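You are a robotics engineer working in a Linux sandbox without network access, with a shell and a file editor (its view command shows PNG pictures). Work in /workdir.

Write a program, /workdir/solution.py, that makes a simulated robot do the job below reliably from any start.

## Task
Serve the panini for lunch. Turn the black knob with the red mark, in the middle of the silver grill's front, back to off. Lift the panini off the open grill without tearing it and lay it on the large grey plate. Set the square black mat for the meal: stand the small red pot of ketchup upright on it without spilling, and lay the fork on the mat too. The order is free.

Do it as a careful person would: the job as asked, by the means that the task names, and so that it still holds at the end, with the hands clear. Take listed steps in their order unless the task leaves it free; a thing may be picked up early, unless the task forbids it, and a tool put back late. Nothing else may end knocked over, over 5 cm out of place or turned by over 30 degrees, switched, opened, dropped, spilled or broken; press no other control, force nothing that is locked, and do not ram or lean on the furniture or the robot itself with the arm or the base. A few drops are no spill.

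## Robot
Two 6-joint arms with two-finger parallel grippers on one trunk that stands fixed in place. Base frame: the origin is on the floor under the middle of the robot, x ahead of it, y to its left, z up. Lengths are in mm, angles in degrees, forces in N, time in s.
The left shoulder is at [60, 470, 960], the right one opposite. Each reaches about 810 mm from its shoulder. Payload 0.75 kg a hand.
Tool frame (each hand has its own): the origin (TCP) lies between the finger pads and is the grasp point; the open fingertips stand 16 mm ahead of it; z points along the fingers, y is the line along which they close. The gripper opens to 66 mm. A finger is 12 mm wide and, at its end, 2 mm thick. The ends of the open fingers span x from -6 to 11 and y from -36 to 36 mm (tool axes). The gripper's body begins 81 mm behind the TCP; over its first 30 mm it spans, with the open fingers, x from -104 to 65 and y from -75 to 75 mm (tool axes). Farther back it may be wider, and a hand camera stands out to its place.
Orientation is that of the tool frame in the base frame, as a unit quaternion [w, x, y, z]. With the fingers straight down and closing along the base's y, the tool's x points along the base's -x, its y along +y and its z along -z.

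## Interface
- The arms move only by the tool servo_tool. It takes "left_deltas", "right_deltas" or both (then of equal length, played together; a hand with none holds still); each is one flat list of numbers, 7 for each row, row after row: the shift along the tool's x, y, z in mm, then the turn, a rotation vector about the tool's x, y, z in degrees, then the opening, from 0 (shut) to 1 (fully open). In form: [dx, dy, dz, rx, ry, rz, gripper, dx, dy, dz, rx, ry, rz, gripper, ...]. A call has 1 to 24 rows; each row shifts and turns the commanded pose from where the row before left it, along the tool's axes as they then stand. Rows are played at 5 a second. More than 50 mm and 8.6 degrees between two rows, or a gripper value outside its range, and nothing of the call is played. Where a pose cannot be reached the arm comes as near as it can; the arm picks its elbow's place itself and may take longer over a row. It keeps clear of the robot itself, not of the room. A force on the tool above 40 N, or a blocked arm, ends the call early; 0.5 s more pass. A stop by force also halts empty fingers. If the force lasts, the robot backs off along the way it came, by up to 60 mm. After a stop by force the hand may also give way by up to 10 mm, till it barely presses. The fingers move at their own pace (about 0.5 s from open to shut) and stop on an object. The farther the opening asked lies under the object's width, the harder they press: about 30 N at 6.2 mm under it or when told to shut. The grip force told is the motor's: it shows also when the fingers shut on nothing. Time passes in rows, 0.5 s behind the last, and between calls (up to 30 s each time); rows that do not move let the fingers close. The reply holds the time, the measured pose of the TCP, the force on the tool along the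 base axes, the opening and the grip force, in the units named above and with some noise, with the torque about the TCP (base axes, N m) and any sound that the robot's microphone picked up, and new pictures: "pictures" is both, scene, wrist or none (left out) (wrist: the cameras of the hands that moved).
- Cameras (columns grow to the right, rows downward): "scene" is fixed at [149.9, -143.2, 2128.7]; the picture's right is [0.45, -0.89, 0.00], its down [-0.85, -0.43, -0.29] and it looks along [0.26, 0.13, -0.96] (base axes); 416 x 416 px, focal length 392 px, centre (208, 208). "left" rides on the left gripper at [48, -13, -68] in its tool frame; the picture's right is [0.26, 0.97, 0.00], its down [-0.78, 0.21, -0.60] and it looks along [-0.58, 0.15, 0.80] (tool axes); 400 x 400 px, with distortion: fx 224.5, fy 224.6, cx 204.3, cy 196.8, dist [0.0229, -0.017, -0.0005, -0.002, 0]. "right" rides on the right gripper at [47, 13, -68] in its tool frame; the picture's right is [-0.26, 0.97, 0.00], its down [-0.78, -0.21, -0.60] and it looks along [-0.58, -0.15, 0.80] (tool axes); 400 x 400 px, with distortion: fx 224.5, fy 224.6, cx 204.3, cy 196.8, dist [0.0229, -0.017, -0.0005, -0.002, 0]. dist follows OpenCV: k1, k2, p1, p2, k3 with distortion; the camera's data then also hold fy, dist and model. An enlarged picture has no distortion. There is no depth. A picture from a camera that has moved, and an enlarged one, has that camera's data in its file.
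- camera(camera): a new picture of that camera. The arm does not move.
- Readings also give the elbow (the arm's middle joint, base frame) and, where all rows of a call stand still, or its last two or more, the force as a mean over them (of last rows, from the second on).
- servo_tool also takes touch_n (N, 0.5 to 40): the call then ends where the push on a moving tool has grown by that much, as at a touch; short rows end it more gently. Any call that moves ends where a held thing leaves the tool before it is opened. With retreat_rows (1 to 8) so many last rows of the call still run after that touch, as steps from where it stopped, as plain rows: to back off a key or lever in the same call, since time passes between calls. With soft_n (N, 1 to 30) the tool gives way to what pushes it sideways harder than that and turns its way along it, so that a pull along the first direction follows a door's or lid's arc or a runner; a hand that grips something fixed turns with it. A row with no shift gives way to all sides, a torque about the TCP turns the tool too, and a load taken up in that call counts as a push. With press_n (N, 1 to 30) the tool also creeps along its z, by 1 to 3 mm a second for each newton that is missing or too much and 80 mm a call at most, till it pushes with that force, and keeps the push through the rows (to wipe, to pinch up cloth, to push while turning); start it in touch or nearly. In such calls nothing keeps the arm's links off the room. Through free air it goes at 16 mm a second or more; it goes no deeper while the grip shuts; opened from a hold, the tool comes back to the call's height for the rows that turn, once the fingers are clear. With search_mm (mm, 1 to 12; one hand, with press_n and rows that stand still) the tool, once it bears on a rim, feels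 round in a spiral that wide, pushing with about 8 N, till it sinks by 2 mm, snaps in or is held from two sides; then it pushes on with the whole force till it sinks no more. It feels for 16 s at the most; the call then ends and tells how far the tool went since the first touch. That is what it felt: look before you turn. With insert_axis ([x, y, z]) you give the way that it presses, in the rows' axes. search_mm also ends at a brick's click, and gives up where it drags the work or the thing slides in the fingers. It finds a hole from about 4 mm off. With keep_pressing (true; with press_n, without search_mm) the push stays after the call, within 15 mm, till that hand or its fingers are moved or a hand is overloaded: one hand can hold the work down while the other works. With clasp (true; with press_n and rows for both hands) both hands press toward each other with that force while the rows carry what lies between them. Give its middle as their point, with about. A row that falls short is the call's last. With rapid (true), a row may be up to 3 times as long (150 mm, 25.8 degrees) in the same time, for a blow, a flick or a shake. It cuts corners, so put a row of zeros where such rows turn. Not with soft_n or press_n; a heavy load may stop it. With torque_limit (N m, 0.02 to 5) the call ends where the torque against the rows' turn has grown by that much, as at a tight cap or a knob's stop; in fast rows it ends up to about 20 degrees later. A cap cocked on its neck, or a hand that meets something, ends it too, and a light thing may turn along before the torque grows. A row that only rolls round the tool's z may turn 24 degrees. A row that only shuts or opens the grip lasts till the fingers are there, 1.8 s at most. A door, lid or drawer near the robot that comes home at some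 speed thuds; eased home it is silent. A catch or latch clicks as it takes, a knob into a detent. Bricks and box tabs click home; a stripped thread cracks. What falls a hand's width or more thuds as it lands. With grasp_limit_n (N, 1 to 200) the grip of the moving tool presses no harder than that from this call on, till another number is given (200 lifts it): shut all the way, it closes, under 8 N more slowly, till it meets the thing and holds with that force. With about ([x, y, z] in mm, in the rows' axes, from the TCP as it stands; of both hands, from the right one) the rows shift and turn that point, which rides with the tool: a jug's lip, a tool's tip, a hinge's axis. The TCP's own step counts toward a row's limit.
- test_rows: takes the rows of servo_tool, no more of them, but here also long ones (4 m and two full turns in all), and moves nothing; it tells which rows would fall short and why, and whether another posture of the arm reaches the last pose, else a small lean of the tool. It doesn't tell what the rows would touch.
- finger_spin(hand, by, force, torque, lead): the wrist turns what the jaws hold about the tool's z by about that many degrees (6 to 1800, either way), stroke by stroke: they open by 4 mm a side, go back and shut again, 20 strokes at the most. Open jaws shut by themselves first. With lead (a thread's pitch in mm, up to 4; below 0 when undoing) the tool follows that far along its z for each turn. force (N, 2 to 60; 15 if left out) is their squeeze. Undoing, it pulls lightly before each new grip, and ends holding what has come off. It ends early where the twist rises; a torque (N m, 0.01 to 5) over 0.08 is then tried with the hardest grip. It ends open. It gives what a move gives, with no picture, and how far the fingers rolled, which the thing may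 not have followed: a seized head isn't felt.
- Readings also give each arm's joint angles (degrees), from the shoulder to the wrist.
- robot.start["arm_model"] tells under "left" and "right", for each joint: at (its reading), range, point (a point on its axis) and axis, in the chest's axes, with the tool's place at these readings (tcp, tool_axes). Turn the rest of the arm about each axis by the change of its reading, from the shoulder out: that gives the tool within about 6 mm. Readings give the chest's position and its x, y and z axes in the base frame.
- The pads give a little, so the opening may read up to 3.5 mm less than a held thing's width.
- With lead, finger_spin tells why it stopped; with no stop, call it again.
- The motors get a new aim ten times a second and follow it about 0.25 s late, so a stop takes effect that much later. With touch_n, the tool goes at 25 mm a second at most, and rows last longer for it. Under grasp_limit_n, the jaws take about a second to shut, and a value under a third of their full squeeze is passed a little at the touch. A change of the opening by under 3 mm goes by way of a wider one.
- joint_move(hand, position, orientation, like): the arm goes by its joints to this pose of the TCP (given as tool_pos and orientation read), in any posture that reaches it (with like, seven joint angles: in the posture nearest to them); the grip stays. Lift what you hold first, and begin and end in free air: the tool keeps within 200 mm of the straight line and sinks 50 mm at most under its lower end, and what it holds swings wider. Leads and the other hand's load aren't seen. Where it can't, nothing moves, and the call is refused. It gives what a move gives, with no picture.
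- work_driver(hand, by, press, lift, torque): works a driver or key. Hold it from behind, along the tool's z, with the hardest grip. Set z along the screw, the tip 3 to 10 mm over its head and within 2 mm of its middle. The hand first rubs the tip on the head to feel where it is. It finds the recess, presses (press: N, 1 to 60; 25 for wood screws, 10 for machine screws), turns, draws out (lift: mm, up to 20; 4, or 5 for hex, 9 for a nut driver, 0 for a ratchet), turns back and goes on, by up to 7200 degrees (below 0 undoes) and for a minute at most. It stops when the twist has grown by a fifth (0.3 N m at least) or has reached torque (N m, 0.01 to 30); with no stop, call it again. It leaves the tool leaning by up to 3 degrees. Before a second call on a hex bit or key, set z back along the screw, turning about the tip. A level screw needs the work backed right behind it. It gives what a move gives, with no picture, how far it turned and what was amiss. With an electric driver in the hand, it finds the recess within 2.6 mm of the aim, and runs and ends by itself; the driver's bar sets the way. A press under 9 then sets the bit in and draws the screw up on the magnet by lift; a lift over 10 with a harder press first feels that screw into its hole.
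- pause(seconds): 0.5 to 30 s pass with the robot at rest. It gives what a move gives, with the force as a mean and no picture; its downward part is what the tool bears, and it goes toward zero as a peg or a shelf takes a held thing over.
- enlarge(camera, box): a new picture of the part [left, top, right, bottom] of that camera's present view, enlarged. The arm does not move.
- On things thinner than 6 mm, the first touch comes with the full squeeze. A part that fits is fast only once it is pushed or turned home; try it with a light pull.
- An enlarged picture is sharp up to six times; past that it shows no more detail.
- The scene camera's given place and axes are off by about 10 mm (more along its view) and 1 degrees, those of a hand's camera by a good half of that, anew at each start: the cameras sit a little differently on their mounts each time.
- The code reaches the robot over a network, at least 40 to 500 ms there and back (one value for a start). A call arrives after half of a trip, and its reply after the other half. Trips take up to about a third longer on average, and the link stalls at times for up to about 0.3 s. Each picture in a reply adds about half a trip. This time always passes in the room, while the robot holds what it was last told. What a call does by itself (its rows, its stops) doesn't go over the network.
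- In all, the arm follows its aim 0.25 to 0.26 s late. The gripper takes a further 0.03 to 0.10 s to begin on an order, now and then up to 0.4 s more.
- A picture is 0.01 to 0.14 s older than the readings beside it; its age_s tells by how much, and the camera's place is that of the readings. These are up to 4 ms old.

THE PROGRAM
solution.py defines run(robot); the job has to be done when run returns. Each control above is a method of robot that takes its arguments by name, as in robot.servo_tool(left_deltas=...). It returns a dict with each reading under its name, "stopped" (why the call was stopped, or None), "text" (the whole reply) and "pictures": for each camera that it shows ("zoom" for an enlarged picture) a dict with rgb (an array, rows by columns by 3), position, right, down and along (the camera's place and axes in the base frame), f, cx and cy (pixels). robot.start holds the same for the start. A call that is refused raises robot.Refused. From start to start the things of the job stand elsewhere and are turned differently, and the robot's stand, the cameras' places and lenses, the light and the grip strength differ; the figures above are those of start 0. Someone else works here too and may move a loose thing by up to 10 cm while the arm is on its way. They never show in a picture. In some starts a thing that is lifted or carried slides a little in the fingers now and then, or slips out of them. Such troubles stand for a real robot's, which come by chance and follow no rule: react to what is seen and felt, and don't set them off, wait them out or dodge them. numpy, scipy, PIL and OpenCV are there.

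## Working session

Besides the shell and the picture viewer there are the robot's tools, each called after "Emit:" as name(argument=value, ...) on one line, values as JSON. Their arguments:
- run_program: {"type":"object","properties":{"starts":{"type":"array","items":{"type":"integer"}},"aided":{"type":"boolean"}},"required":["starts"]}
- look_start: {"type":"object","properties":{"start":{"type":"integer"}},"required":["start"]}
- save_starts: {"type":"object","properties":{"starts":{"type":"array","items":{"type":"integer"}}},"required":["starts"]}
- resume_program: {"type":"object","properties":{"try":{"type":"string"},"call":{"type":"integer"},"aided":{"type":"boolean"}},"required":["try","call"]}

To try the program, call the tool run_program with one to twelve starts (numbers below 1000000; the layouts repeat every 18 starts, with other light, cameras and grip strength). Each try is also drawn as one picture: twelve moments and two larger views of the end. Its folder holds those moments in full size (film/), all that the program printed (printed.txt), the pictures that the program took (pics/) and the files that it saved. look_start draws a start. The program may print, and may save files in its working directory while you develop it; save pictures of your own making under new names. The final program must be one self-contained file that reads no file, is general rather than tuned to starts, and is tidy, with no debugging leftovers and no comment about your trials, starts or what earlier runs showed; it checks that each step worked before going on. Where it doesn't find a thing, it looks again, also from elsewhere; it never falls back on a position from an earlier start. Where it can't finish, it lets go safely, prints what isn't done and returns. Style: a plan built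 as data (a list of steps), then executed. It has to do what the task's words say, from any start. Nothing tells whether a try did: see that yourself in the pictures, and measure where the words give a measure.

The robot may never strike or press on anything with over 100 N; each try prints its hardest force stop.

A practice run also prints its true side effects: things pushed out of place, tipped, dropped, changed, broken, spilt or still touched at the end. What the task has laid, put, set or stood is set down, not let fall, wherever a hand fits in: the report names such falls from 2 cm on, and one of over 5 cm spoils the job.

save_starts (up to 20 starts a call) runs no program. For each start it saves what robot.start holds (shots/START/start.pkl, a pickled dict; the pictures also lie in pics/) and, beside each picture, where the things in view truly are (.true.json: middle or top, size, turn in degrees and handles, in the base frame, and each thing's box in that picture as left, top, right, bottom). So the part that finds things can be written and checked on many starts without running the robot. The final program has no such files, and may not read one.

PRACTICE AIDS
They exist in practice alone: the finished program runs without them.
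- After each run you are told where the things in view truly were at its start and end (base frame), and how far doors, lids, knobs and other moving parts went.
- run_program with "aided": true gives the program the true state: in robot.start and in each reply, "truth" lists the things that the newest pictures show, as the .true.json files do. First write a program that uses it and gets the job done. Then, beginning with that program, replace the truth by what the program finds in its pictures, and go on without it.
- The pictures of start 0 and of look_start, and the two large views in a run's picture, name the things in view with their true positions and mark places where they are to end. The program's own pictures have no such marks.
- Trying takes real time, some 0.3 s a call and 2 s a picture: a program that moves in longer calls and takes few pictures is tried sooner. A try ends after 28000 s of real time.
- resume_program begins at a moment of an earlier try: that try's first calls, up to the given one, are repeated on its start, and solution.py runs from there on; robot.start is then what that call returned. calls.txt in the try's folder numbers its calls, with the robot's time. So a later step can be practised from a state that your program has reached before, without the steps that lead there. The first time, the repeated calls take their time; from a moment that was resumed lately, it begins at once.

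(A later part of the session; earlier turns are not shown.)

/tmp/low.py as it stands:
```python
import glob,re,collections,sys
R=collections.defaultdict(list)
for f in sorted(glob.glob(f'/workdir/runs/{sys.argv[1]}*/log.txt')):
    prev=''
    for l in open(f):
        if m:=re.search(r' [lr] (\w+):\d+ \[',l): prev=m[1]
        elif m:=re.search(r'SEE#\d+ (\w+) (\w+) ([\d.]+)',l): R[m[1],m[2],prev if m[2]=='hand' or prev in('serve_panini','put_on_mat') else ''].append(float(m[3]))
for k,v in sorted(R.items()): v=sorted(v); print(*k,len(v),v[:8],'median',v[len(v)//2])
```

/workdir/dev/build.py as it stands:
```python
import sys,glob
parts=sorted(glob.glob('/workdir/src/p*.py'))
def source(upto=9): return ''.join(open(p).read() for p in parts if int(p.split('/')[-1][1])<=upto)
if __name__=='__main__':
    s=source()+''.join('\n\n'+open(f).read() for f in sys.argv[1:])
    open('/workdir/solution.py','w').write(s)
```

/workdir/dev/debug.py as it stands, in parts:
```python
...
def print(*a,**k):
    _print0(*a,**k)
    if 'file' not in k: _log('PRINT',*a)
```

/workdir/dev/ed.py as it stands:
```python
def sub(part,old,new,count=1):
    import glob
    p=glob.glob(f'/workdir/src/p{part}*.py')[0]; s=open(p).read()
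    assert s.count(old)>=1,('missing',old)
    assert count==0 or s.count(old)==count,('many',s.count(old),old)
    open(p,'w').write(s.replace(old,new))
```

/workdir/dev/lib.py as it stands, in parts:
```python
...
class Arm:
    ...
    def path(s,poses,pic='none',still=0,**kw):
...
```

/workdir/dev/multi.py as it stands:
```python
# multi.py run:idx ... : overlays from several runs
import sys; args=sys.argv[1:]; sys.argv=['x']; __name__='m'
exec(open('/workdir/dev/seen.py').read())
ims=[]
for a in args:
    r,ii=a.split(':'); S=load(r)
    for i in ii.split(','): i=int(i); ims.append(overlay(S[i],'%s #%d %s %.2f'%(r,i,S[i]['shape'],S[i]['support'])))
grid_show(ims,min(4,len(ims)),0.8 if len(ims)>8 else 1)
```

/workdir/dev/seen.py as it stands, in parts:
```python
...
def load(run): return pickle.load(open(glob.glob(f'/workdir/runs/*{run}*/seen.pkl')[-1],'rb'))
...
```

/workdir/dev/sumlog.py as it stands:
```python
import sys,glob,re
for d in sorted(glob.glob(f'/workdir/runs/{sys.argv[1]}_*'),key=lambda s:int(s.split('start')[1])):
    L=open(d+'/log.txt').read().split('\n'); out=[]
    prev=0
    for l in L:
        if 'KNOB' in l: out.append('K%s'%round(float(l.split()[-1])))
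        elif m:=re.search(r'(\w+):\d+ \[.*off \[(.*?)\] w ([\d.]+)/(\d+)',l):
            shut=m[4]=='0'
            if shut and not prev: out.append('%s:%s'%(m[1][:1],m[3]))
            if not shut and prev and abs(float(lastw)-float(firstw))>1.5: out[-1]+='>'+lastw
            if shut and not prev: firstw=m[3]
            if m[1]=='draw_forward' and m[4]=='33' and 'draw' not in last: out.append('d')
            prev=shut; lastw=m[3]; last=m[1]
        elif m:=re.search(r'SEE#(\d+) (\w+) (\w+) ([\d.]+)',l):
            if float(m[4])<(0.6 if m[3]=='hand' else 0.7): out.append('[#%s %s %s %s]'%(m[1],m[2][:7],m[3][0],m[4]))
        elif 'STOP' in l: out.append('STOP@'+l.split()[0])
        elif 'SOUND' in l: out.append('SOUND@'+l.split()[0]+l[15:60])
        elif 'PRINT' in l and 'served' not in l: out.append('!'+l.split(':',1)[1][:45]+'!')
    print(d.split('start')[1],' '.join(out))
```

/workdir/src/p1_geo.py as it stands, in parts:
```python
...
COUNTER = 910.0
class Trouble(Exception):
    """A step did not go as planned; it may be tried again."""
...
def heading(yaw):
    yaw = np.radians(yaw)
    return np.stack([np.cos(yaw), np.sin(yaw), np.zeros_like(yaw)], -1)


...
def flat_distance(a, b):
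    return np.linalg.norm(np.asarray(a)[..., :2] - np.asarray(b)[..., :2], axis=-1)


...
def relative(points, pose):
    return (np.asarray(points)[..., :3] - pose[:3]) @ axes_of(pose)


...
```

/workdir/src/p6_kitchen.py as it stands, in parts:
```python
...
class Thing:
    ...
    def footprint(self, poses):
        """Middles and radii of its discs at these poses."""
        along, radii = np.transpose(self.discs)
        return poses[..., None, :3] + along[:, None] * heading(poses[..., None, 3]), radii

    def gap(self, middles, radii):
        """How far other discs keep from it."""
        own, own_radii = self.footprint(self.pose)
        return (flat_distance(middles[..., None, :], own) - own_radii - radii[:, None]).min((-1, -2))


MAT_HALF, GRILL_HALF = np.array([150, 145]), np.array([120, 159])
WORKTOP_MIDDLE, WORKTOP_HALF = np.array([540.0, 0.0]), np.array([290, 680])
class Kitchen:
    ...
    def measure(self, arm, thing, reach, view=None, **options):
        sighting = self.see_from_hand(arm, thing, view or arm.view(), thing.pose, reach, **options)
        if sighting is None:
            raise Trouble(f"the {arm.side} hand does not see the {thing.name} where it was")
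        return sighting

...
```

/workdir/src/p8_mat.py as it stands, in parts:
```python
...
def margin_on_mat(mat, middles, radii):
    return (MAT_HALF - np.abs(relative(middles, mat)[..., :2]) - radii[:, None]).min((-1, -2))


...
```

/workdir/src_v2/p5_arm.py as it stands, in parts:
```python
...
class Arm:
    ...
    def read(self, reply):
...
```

```bash
cd /workdir; cp solution.py /workdir/good_028_debug.py; sed -i 's/if float(m\[4\])<(0.6/if not(m[2]=="PANINI" and float(m[4])<0.4) and float(m[4])<(0.6/' dev/sumlog.py; python dev/sumlog.py 028 | cut -c1-300; python /tmp/low.py '02[78]' | cut -c1-130; for s in 68 76; do grep -B1 -A1 STOP runs/028_start$s/log.txt | grep -v STOP | cut -c1-130; done; grep -E "PLATE" runs/028_start76/log.txt | cut -c1-90
```

```text
65 K80 t:35.8 K41 t:8.1 K-1 d s:34.0>31.0 p:7.1 p:6.8
66 K80 t:36.1 K42 t:8.8 K-1 d s:34.5 p:7.9 p:6.0
67 K80 t:35.3 K40 t:7.4 K-1 d s:33.9 [#36 FORK h 0.58] p:7.0 p:6.1
68 K81 t:36.2 K38 t:8.7 K2 d s:33.3>30.4 [#38 FORK h 0.59] p:14.8 p:4.6 STOP@154 ! the left arm was stopped: stopped in row 13 !>0.1 [#56 POT h 0.59] p:5.4 STOP@185 ! the left arm was stopped: stopped in row 3 (!>0.1 p:4.6
69 K80 t:35.9 K40 t:8.3 K-1 d s:32.8 p:6.0 p:5.6
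70 K80 t:35.8 K38 t:8.5 K-1 d s:34.6 p:7.4 p:5.4
71 K81 t:35.8 K38 t:8.9 K1 d s:34.0 [#27 PLATE s 0.55] [#28 PLATE s 0.63] p:7.4 p:5.7
72 K79 t:35.9 K39 t:8.3 K2 d s:32.9 p:7.8 p:5.7
73 K79 t:35.8 K38 t:8.4 K0 d s:33.5>29.6 p:7.1 p:5.4
74 K80 t:35.8 K38 t:8.4 K1 d s:33.7>31.1 p:7.0 [#48 POT h 0.53] p:5.4
75 K80 t:36.2 K38 t:8.7 K1 d s:33.6 p:7.5 p:6.3
76 K80 t:35.7 K38 t:8.3 K-1 d s:33.6>31.1 p:6.8 STOP@120 ! the left arm was stopped: stopped in row 1 (!>0.0 p:6.4 p:6.0
FORK hand close_in 63 [0.58, 0.59, 0.6, 0.6, 0.6, 0.62, 0.65, 0.67] median 0.8
FORK scene  105 [0.7, 0.78, 0.78, 0.78, 0.79, 0.79, 0.79, 0.81] median 1.01
GRILL scene  20 [0.85, 0.88, 0.88, 0.92, 0.93, 0.93, 0.94, 0.96] median 0.98
GRILL_FRONT hand face_grill 82 [0.68, 0.72, 0.76, 0.77, 0.77, 0.78, 0.78, 0.78] median 0.86
GRILL_FRONT hand look_at_panini 41 [0.49, 0.59, 0.67, 0.68, 0.69, 0.72, 0.73, 0.75] median 0.83
GRILL_FRONT hand read_knob 60 [0.77, 0.78, 0.79, 0.81, 0.82, 0.82, 0.83, 0.83] median 0.91
GRILL_FRONT hand serve_panini 20 [0.69, 0.72, 0.73, 0.78, 0.8, 0.81, 0.81, 0.81] median 0.85
MAT hand put_on_mat 21 [0.86, 0.96, 0.96, 0.98, 0.98, 0.98, 0.98, 0.98] median 1.0
MAT scene  105 [0.75, 0.88, 0.89, 0.89, 0.89, 0.89, 0.89, 0.89] median 1.0
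MAT scene put_on_mat 84 [0.8, 0.8, 0.8, 0.81, 0.84, 0.84, 0.84, 0.84] median 0.94
PANINI hand look_at_panini 40 [0.88, 0.88, 0.89, 0.89, 0.9, 0.9, 0.9, 0.92] median 0.94
PANINI hand look_at_plate 21 [0.03, 0.03, 0.03, 0.03, 0.04, 0.04, 0.04, 0.04] median 0.05
PANINI scene  146 [0.0, 0.0, 0.12, 0.12, 0.13, 0.16, 0.16, 0.16] median 0.96
PLATE hand look_at_plate 21 [0.87, 0.88, 0.89, 0.91, 0.92, 0.93, 0.93, 0.93] median 0.96
PLATE scene  105 [0.8, 0.85, 0.85, 0.87, 0.87, 0.87, 0.87, 0.88] median 0.95
PLATE scene serve_panini 60 [0.55, 0.63, 0.7, 0.72, 0.75, 0.75, 0.75, 0.75] median 0.85
POT hand close_in 69 [0.53, 0.59, 0.6, 0.61, 0.61, 0.62, 0.63, 0.63] median 0.75
POT scene  105 [0.79, 0.79, 0.79, 0.79, 0.79, 0.79, 0.8, 0.8] median 0.91
153 205.5 l put_on_mat:1149 [308. 161. 982. -60.  60.   0.] off [-0.9  1.1 -4.9] w 4.7/0 g 33.3 F [  2.  -1. -14.] 
154 208.5 l put_on_mat:1150 [492. 116. 982. -66.  60.   0.] off [-36.6   8.2  -9.3] w 0.1/0 g 25.8 F [ 18. -12.   2.] stopped in r
--
184 241.6 l put_on_mat:1149 [386. 135. 988. -40.  60.   0.] off [-0.2  1.5 -1.1] w 0.1/0 g 25.9 F [ -0.   1. -11.] 
185 242.7 l put_on_mat:1150 [500. 103. 988. -46.  60.   0.] off [-105.5   29.2   -3.3] w 0.1/0 g 26.1 F [ 13. -12.   1.] stopped i
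119 179.5 l put_on_mat:1149 [416. 501. 954. -76.  85.   0.] off [-0.3  0.   0.5] w 0.0/0 g 23.6 F [-2.  0. -9.] 
120 180.4 l put_on_mat:1150 [484. 243. 954. -90.  85.   0.] off [-67.4 257.5   1.3] w 0.0/0 g 24.8 F [ 1. -0.  0.] stopped in row 
 12   4.2    SEE#1 PLATE scene 1.00 [ 395.1 -176.2  917.1    0. ] from [540.   0. 917.   0
 52  68.0    SEE#12 PLATE scene 1.00 [ 403.1 -259.7  917.     0. ] from [540.   0. 917.   
 55  81.7    SEE#18 PLATE hand 0.98 [ 403.  -232.7  916.8    0. ] from [ 403. -260.  917. 
 79 120.7    SEE#27 PLATE scene 0.85 [ 403.1 -259.7  917.1    0. ] from [ 403. -260.  917.
 81 124.8    SEE#28 PLATE scene 0.90 [ 403.  -259.6  917.     0. ] from [ 403. -260.  917.
 83 126.4    SEE#29 PLATE scene 0.93 [ 403.4 -259.5  917.     0. ] from [ 403. -260.  917.
100 144.1    SEE#30 PLATE scene 0.98 [ 403.2 -259.8  917.1    0. ] from [540.   0. 917.   
134 189.0    SEE#40 PLATE scene 0.95 [ 403.1 -259.7  917.     0. ] from [540.   0. 917.   
169 237.6    SEE#50 PLATE scene 0.97 [ 403.1 -259.8  917.     0. ] from [540.   0. 917.   
203 283.4    SEE#60 PLATE scene 1.00 [ 403.1 -259.7  917.     0. ] from [540.   0. 917.   
```

```bash
cd /workdir && grep -E "^(10[5-9]|11[0-9]|14[0-9]|15[0-2]) " runs/028_start76/log.txt | grep -E "FORK|put_on" | cut -c1-125; echo; grep -E "FORK|put_on|POT h" runs/028_start68/log.txt | sed -n '3,17p;28,52p' | cut -c1-125; python dev/multi.py 028_start68:36,37,38,56 028_start74:46,47,48 028_start76:38
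```

```text
107 163.1    SEE#36 FORK hand 0.71 [413.4 488.1 910.  -76.1] from [421. 482. 910. -76.] offs [-1.   0.   0.5  2.8 -0.3  1.6] 
110 168.7    SEE#37 FORK hand 0.89 [417.4 490.1 910.  -76.1] from [413. 488. 910. -76.] offs [-0.9  0.   0.5  2.7 -0.3  1.5] 
113 171.6    SEE#38 FORK hand 0.84 [419.7 487.1 910.  -76.1] from [418. 489. 910. -76.] offs [-0.9  0.   0.5  2.6 -0.3  1.5] 
114 173.6 l put_on_mat:1137 [415. 505. 965. -76.  85.   0.] off [-0.9  0.  -0.6] w 43.9/44 g 0.0 F [3. 0. 7.] 
115 175.3 l put_on_mat:1138 [416. 501. 926. -76.  85.   0.] off [-1.2  0.2 -0.3] w 43.9/44 g 0.1 F [3. 1. 7.] 
116 176.2 l put_on_mat:1140 [416. 501. 926. -76.  85.   0.] off [-2.6 -0.3 -1.3] w 43.9/44 g 0.0 F [-6. -0. -2.] 
117 177.5 l put_on_mat:1141 [416. 501. 926. -76.  85.   0.] off [-2.5 -0.4 -1.2] w 6.8/0 g 33.4 F [-2.  0.  0.] 
119 179.5 l put_on_mat:1149 [416. 501. 954. -76.  85.   0.] off [-0.3  0.   0.5] w 0.0/0 g 23.6 F [-2.  0. -9.] 
141 209.9    SEE#46 FORK hand 0.91 [419.4 490.1 910.  -74.7] from [415. 488. 910. -73.] offs [-0.8  0.   0.4  2.4 -0.3  1.3] 
144 212.9    SEE#47 FORK hand 0.80 [419.6 491.3 910.  -74.7] from [420. 489. 910. -75.] offs [-0.8  0.   0.4  2.3 -0.2  1.3] 
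145 214.5 l put_on_mat:1137 [416. 505. 965. -75.  85.   0.] off [-0.1  0.3 -0.5] w 43.9/44 g 0.1 F [4. 0. 7.] 
146 216.2 l put_on_mat:1138 [417. 501. 926. -75.  85.   0.] off [ 0.3 -0.2  0.6] w 43.9/44 g 0.1 F [4. 0. 6.] 
147 217.1 l put_on_mat:1140 [417. 501. 927. -75.  85.   0.] off [-0.5 -0.7 -1.4] w 43.9/44 g 0.0 F [ 2.  1. -4.] 
148 218.7 l put_on_mat:1141 [417. 501. 927. -75.  85.   0.] off [-0.3 -0.9 -1. ] w 6.4/0 g 33.3 F [-0. -0. -1.] 
150 220.7 l put_on_mat:1149 [417. 501. 954. -75.  85.   0.] off [-0.8 -0.7 -0.6] w 6.4/0 g 32.6 F [ -1.  -0. -10.] 
151 225.0 l put_on_mat:1150 [484. 243. 954. -90.  85.   0.] off [0.2 0.6 0.9] w 6.4/0 g 33.0 F [-17.  10.  -6.] 

100 134.6    SEE#34 FORK scene 1.01 [474. 424. 910. -36.] from [540.   0. 910.   0.] offs [0. 0. 0. 0. 0. 0.] 4.5s
101 144.9 l put_on_mat:1130 [ 456.  242. 1160.  -30.   70.    0.] off [-3.4 -0.8 -3.9] w 66.0/66 g 0.0 F [-16.   9. -13.] 
107 150.7    SEE#36 FORK hand 0.97 [459.4 420.4 910.  -38.7] from [461. 420. 910. -36.] offs [-1.1 -0.   0.5  3.3 -0.6  1.9] 
110 154.8    SEE#37 FORK hand 0.95 [455.4 426.4 910.  -37.3] from [459. 420. 910. -39.] offs [-1.1 -0.   0.5  3.1 -0.6  1.9] 
113 157.3    SEE#38 FORK hand 0.59 [474.8 440.1 910.  -30.4] from [461. 422. 910. -37.] offs [-1.  -0.   0.5  3.  -0.6  1.8] 
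114 159.2 l put_on_mat:1137 [447. 457. 963. -30.  65.   0.] off [ 0.9  1.1 -0.3] w 44.0/44 g 0.0 F [-14.  -1.  -3.] 
115 160.8 l put_on_mat:1138 [461. 448. 927. -30.  65.   0.] off [-0.3  1.3 -0.5] w 44.0/44 g 0.0 F [ 1.  2. 11.] 
116 161.6 l put_on_mat:1140 [461. 448. 927. -30.  65.   0.] off [-0.2  1.3 -1. ] w 44.0/44 g 0.0 F [-2.  3.  1.] 
117 163.3 l put_on_mat:1141 [461. 448. 927. -30.  65.   0.] off [-0.3 -0.2 -1. ] w 14.8/0 g 32.9 F [-0.  1.  2.] 
119 165.1 l put_on_mat:1149 [461. 448. 955. -30.  65.   0.] off [-0.5 -1.2 -3.2] w 14.7/0 g 33.4 F [  0.  -1. -12.] 
120 168.7 l put_on_mat:1150 [565. 253. 955.  -6.  65.   0.] off [-0.7 -0.7  1.6] w 14.5/0 g 32.9 F [-18.  10.  -5.] 
122 169.7 l put_on_mat:1149 [565. 253. 955.  -6.  65.   0.] off [-0.2 -0.9  1.9] w 14.4/0 g 32.8 F [-18.  10.  -3.] 
123 170.6 l put_on_mat:1150 [565. 253. 955.  -6.  65.   0.] off [-0. -1.  2.] w 14.4/0 g 33.0 F [-16.  10.  -3.] 
124 172.0 l put_on_mat:1151 [565. 253. 932.  -6.  65.   0.] off [-1.  -1.5  1.4] w 14.3/0 g 32.7 F [ 4. -1.  7.] 
125 173.2 l put_on_mat:1152 [565. 253. 932.  -6.  65.   0.] off [-0.8 -0.3  0.7] w 32.2/32 g 0.1 F [-0.  1.  5.] 
153 205.5 l put_on_mat:1149 [308. 161. 982. -60.  60.   0.] off [-0.9  1.1 -4.9] w 4.7/0 g 33.3 F [  2.  -1. -14.] 
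154 208.5 l put_on_mat:1150 [492. 116. 982. -66.  60.   0.] off [-36.6   8.2  -9.3] w 0.1/0 g 25.8 F [ 18. -12.   2.] stopped
168 216.6    SEE#54 FORK scene 1.07 [550.  254.  910.  -12.4] from [540.   0. 910.   0.] offs [0. 0. 0. 0. 0. 0.] 5.4s
172 229.7    SEE#55 POT hand 0.61 [410.  157.7 915.9   0. ] from [415. 158. 916.   0.] offs [-0.6  0.4 -0.   1.6  0.4  2.2] 0
175 232.5    SEE#56 POT hand 0.59 [411.  162.9 915.6   0. ] from [410. 158. 916.   0.] offs [-0.3  0.5 -0.4  0.8  1.1  1.7] 0
178 234.8    SEE#57 POT hand 0.63 [414.5 165.5 915.2   0. ] from [411. 163. 916.   0.] offs [-0.   0.4 -1.   0.1  2.2  1.7] 0
179 236.0 l put_on_mat:1137 [370. 148. 995. -40.  60.   0.] off [-0.2 -1.7 -0.4] w 35.9/36 g 0.0 F [-11.  10.  -2.] 
180 237.8 l put_on_mat:1138 [386. 135. 960. -40.  60.   0.] off [0.1 0.5 0.3] w 35.9/36 g 0.1 F [-11.  11.  -1.] 
181 238.6 l put_on_mat:1140 [386. 135. 961. -40.  60.   0.] off [-0.1  0.5 -1.1] w 35.9/36 g 0.0 F [-7.  5. -7.] 
182 239.9 l put_on_mat:1141 [386. 135. 961. -40.  60.   0.] off [ 1.1  0.9 -0.1] w 5.4/0 g 33.0 F [-3.  3. -0.] 
184 241.6 l put_on_mat:1149 [386. 135. 988. -40.  60.   0.] off [-0.2  1.5 -1.1] w 0.1/0 g 25.9 F [ -0.   1. -11.] 
185 242.7 l put_on_mat:1150 [500. 103. 988. -46.  60.   0.] off [-105.5   29.2   -3.3] w 0.1/0 g 26.1 F [ 13. -12.   1.] stop
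199 250.3    SEE#63 FORK scene 1.07 [550.  254.  910.  -12.4] from [540.   0. 910.   0.] offs [0. 0. 0. 0. 0. 0.] 14.9s
203 264.0    SEE#64 POT hand 0.80 [388.7 165.1 910.1   0. ] from [405. 161. 910.   0.] offs [-0.1  0.7 -1.4  0.1  3.8  1.2] 0
206 267.0    SEE#65 POT hand 0.74 [392.7 164.8 909.6   0. ] from [389. 165. 910.   0.] offs [-0.3  1.1 -2.2  0.8  5.  -0.1] 0
209 269.3    SEE#66 POT hand 0.73 [398.3 165.5 909.8   0. ] from [393. 165. 910.   0.] offs [-0.3  1.1 -2.3  0.8  5.3 -0.4] 0
210 270.6 l put_on_mat:1137 [351. 164. 989. -60.  60.   0.] off [-1.3  0.7 -0.1] w 35.9/36 g 0.0 F [-10.  10.  -2.] 
211 272.4 l put_on_mat:1138 [361. 146. 954. -60.  60.   0.] off [-1.  -0.5  0.5] w 35.9/36 g 0.0 F [-10.  11.  -2.] 
212 273.2 l put_on_mat:1140 [361. 146. 956. -60.  60.   0.] off [-1.1 -0.8  0. ] w 35.9/36 g 0.1 F [-3.  3. -6.] 
213 274.4 l put_on_mat:1141 [361. 146. 956. -60.  60.   0.] off [-1.4 -1.6  0.5] w 4.6/0 g 33.0 F [-0. -0. -0.] 
215 276.1 l put_on_mat:1149 [361. 146. 982. -60.  60.   0.] off [-1.8  0.7 -6. ] w 4.6/0 g 32.8 F [  1.   0. -13.] 
216 278.6 l put_on_mat:1150 [492. 116. 982. -66.  60.   0.] off [-2.2  0.9 -2.8] w 4.6/0 g 33.0 F [-19.  11.  -7.] 
218 279.6 l put_on_mat:1149 [492. 116. 982. -66.  60.   0.] off [-1.5  0.7 -2.4] w 4.6/0 g 32.7 F [-18.  10.  -7.] 
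219 280.5 l put_on_mat:1150 [492. 116. 982. -66.  60.   0.] off [-1.3  0.7 -2.3] w 4.6/0 g 33.2 F [-17.  10.  -7.] 
220 281.9 l put_on_mat:1151 [492. 116. 961. -66.  60.   0.] off [-0.5  1.3  1.1] w 4.6/0 g 32.7 F [ 6. -4. 10.] 
```

View /workdir/v/a.png

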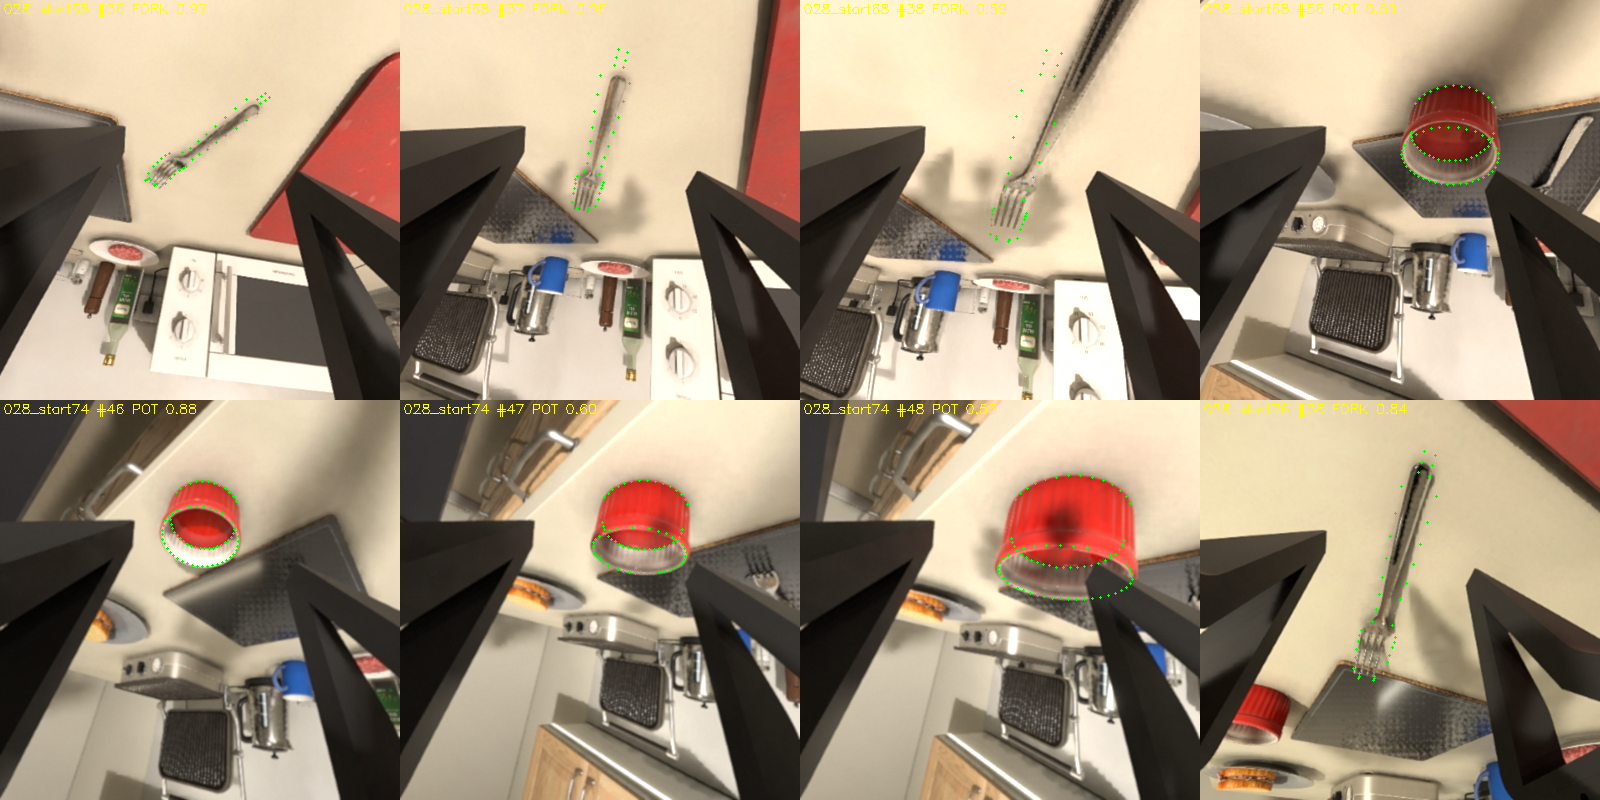

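```bash
cd /workdir && cat > /tmp/e.py <<'EOF'
import sys,glob; sys.path.insert(0,'/workdir/dev')
from ed import sub
sub(6,'''            if (np.abs(relative(pose, self.mat.in_scene)[:2]) < MAT_HALF + 15).all():
                pose[2] = self.mat.level
''','''            inside = margin_on_mat(self.mat.in_scene, pose[None], np.zeros(1))
            pose[2] = np.interp(inside, [-40, 5], [COUNTER, self.mat.level])
''')
sub(8,'''def margin_on_mat(mat, middles, radii):
    return (MAT_HALF - np.abs(relative(middles, mat)[..., :2]) - radii[:, None]).min((-1, -2))


''','')
sub(6,'''class Kitchen:''','''def margin_on_mat(mat, middles, radii):
    """How far discs keep inside the mat's edges."""
    return (MAT_HALF - np.abs(relative(middles, mat)[..., :2]) - radii[:, None]).min((-1, -2))


class Kitchen:''')
sub(8,'''        kitchen.measure(arm, thing, 20, within=10, least=0.3 if thing is kitchen.fork else 0.5)
        if thing is kitchen.fork:   # from close by its ends are not well seen
            thing.pose[:3] -= relative(thing.pose, before)[0] * heading(before[3])
''','''        kitchen.measure(arm, thing, 20, within=10, least=0.3)
        if thing is kitchen.fork:   # from close by its ends are not well seen
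            thing.pose[:3] -= relative(thing.pose, before)[0] * heading(before[3])
    if flat_distance(thing.pose, before) > 10 or abs(thing.pose[3] - before[3]) > 6:
        raise Trouble(f"the {thing.name} has been moved")
''')
sub(8,'''    return margin_on_mat(mat, *thing.footprint(pose)) > 3
''','''    discs = thing.footprint(pose)
    on_fork = thing is kitchen.pot and kitchen.fork.pose is not None and kitchen.fork.gap(*discs) < -8
    return margin_on_mat(mat, *discs) > 3 and not on_fork
'''.replace('on_fork','atop_fork'))
sub(9,"TRIES = 3","TRIES = 4")
EOF
python /tmp/e.py; python dev/build.py dev/debug.py; python - <<'EOF'
import sys; sys.argv=['x']; __name__='m'
exec(open('/workdir/dev/seen.py').read())
R={'FORK':[],'POT':[]}
for f in sorted(glob.glob('/workdir/runs/02[78]*/seen.pkl')):
    S=[e for e in pickle.load(open(f,'rb')) if e['shape'] in R and e['reach'] is not WORKTOP_HALF and np.ndim(e['reach'])==0 and e['reach']==20]
    for e in S:
        d=relative(e['pose'],e['around']); R[e['shape']].append([abs(d[1]) if e['shape']=='FORK' else np.hypot(*d[:2]),abs(e['pose'][3]-e['around'][3])])
for k,v in R.items(): v=np.array(v); print(k,len(v),[np.sort(v[i::2,j])[-6:] for i in (0,1) for j in (0,1)])
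EOF
```

```text
FORK 42 [array([ 5. ,  5.3,  5.4,  7.7, 12. , 12.9]), array([1.4, 1.4, 1.4, 1.4, 1.4, 2.8]), array([ 1.5,  1.7,  1.8,  2.4,  2.6, 22.8]), array([1.4, 2.8, 2.8, 4.1, 4.1, 6.9])]
POT 46 [array([3.2, 3.6, 4. , 5.3, 7.1, 8.1]), array([0., 0., 0., 0., 0., 0.]), array([1.7, 1.8, 1.9, 2.1, 4.3, 5.6]), array([0., 0., 0., 0., 0., 0.])]
```

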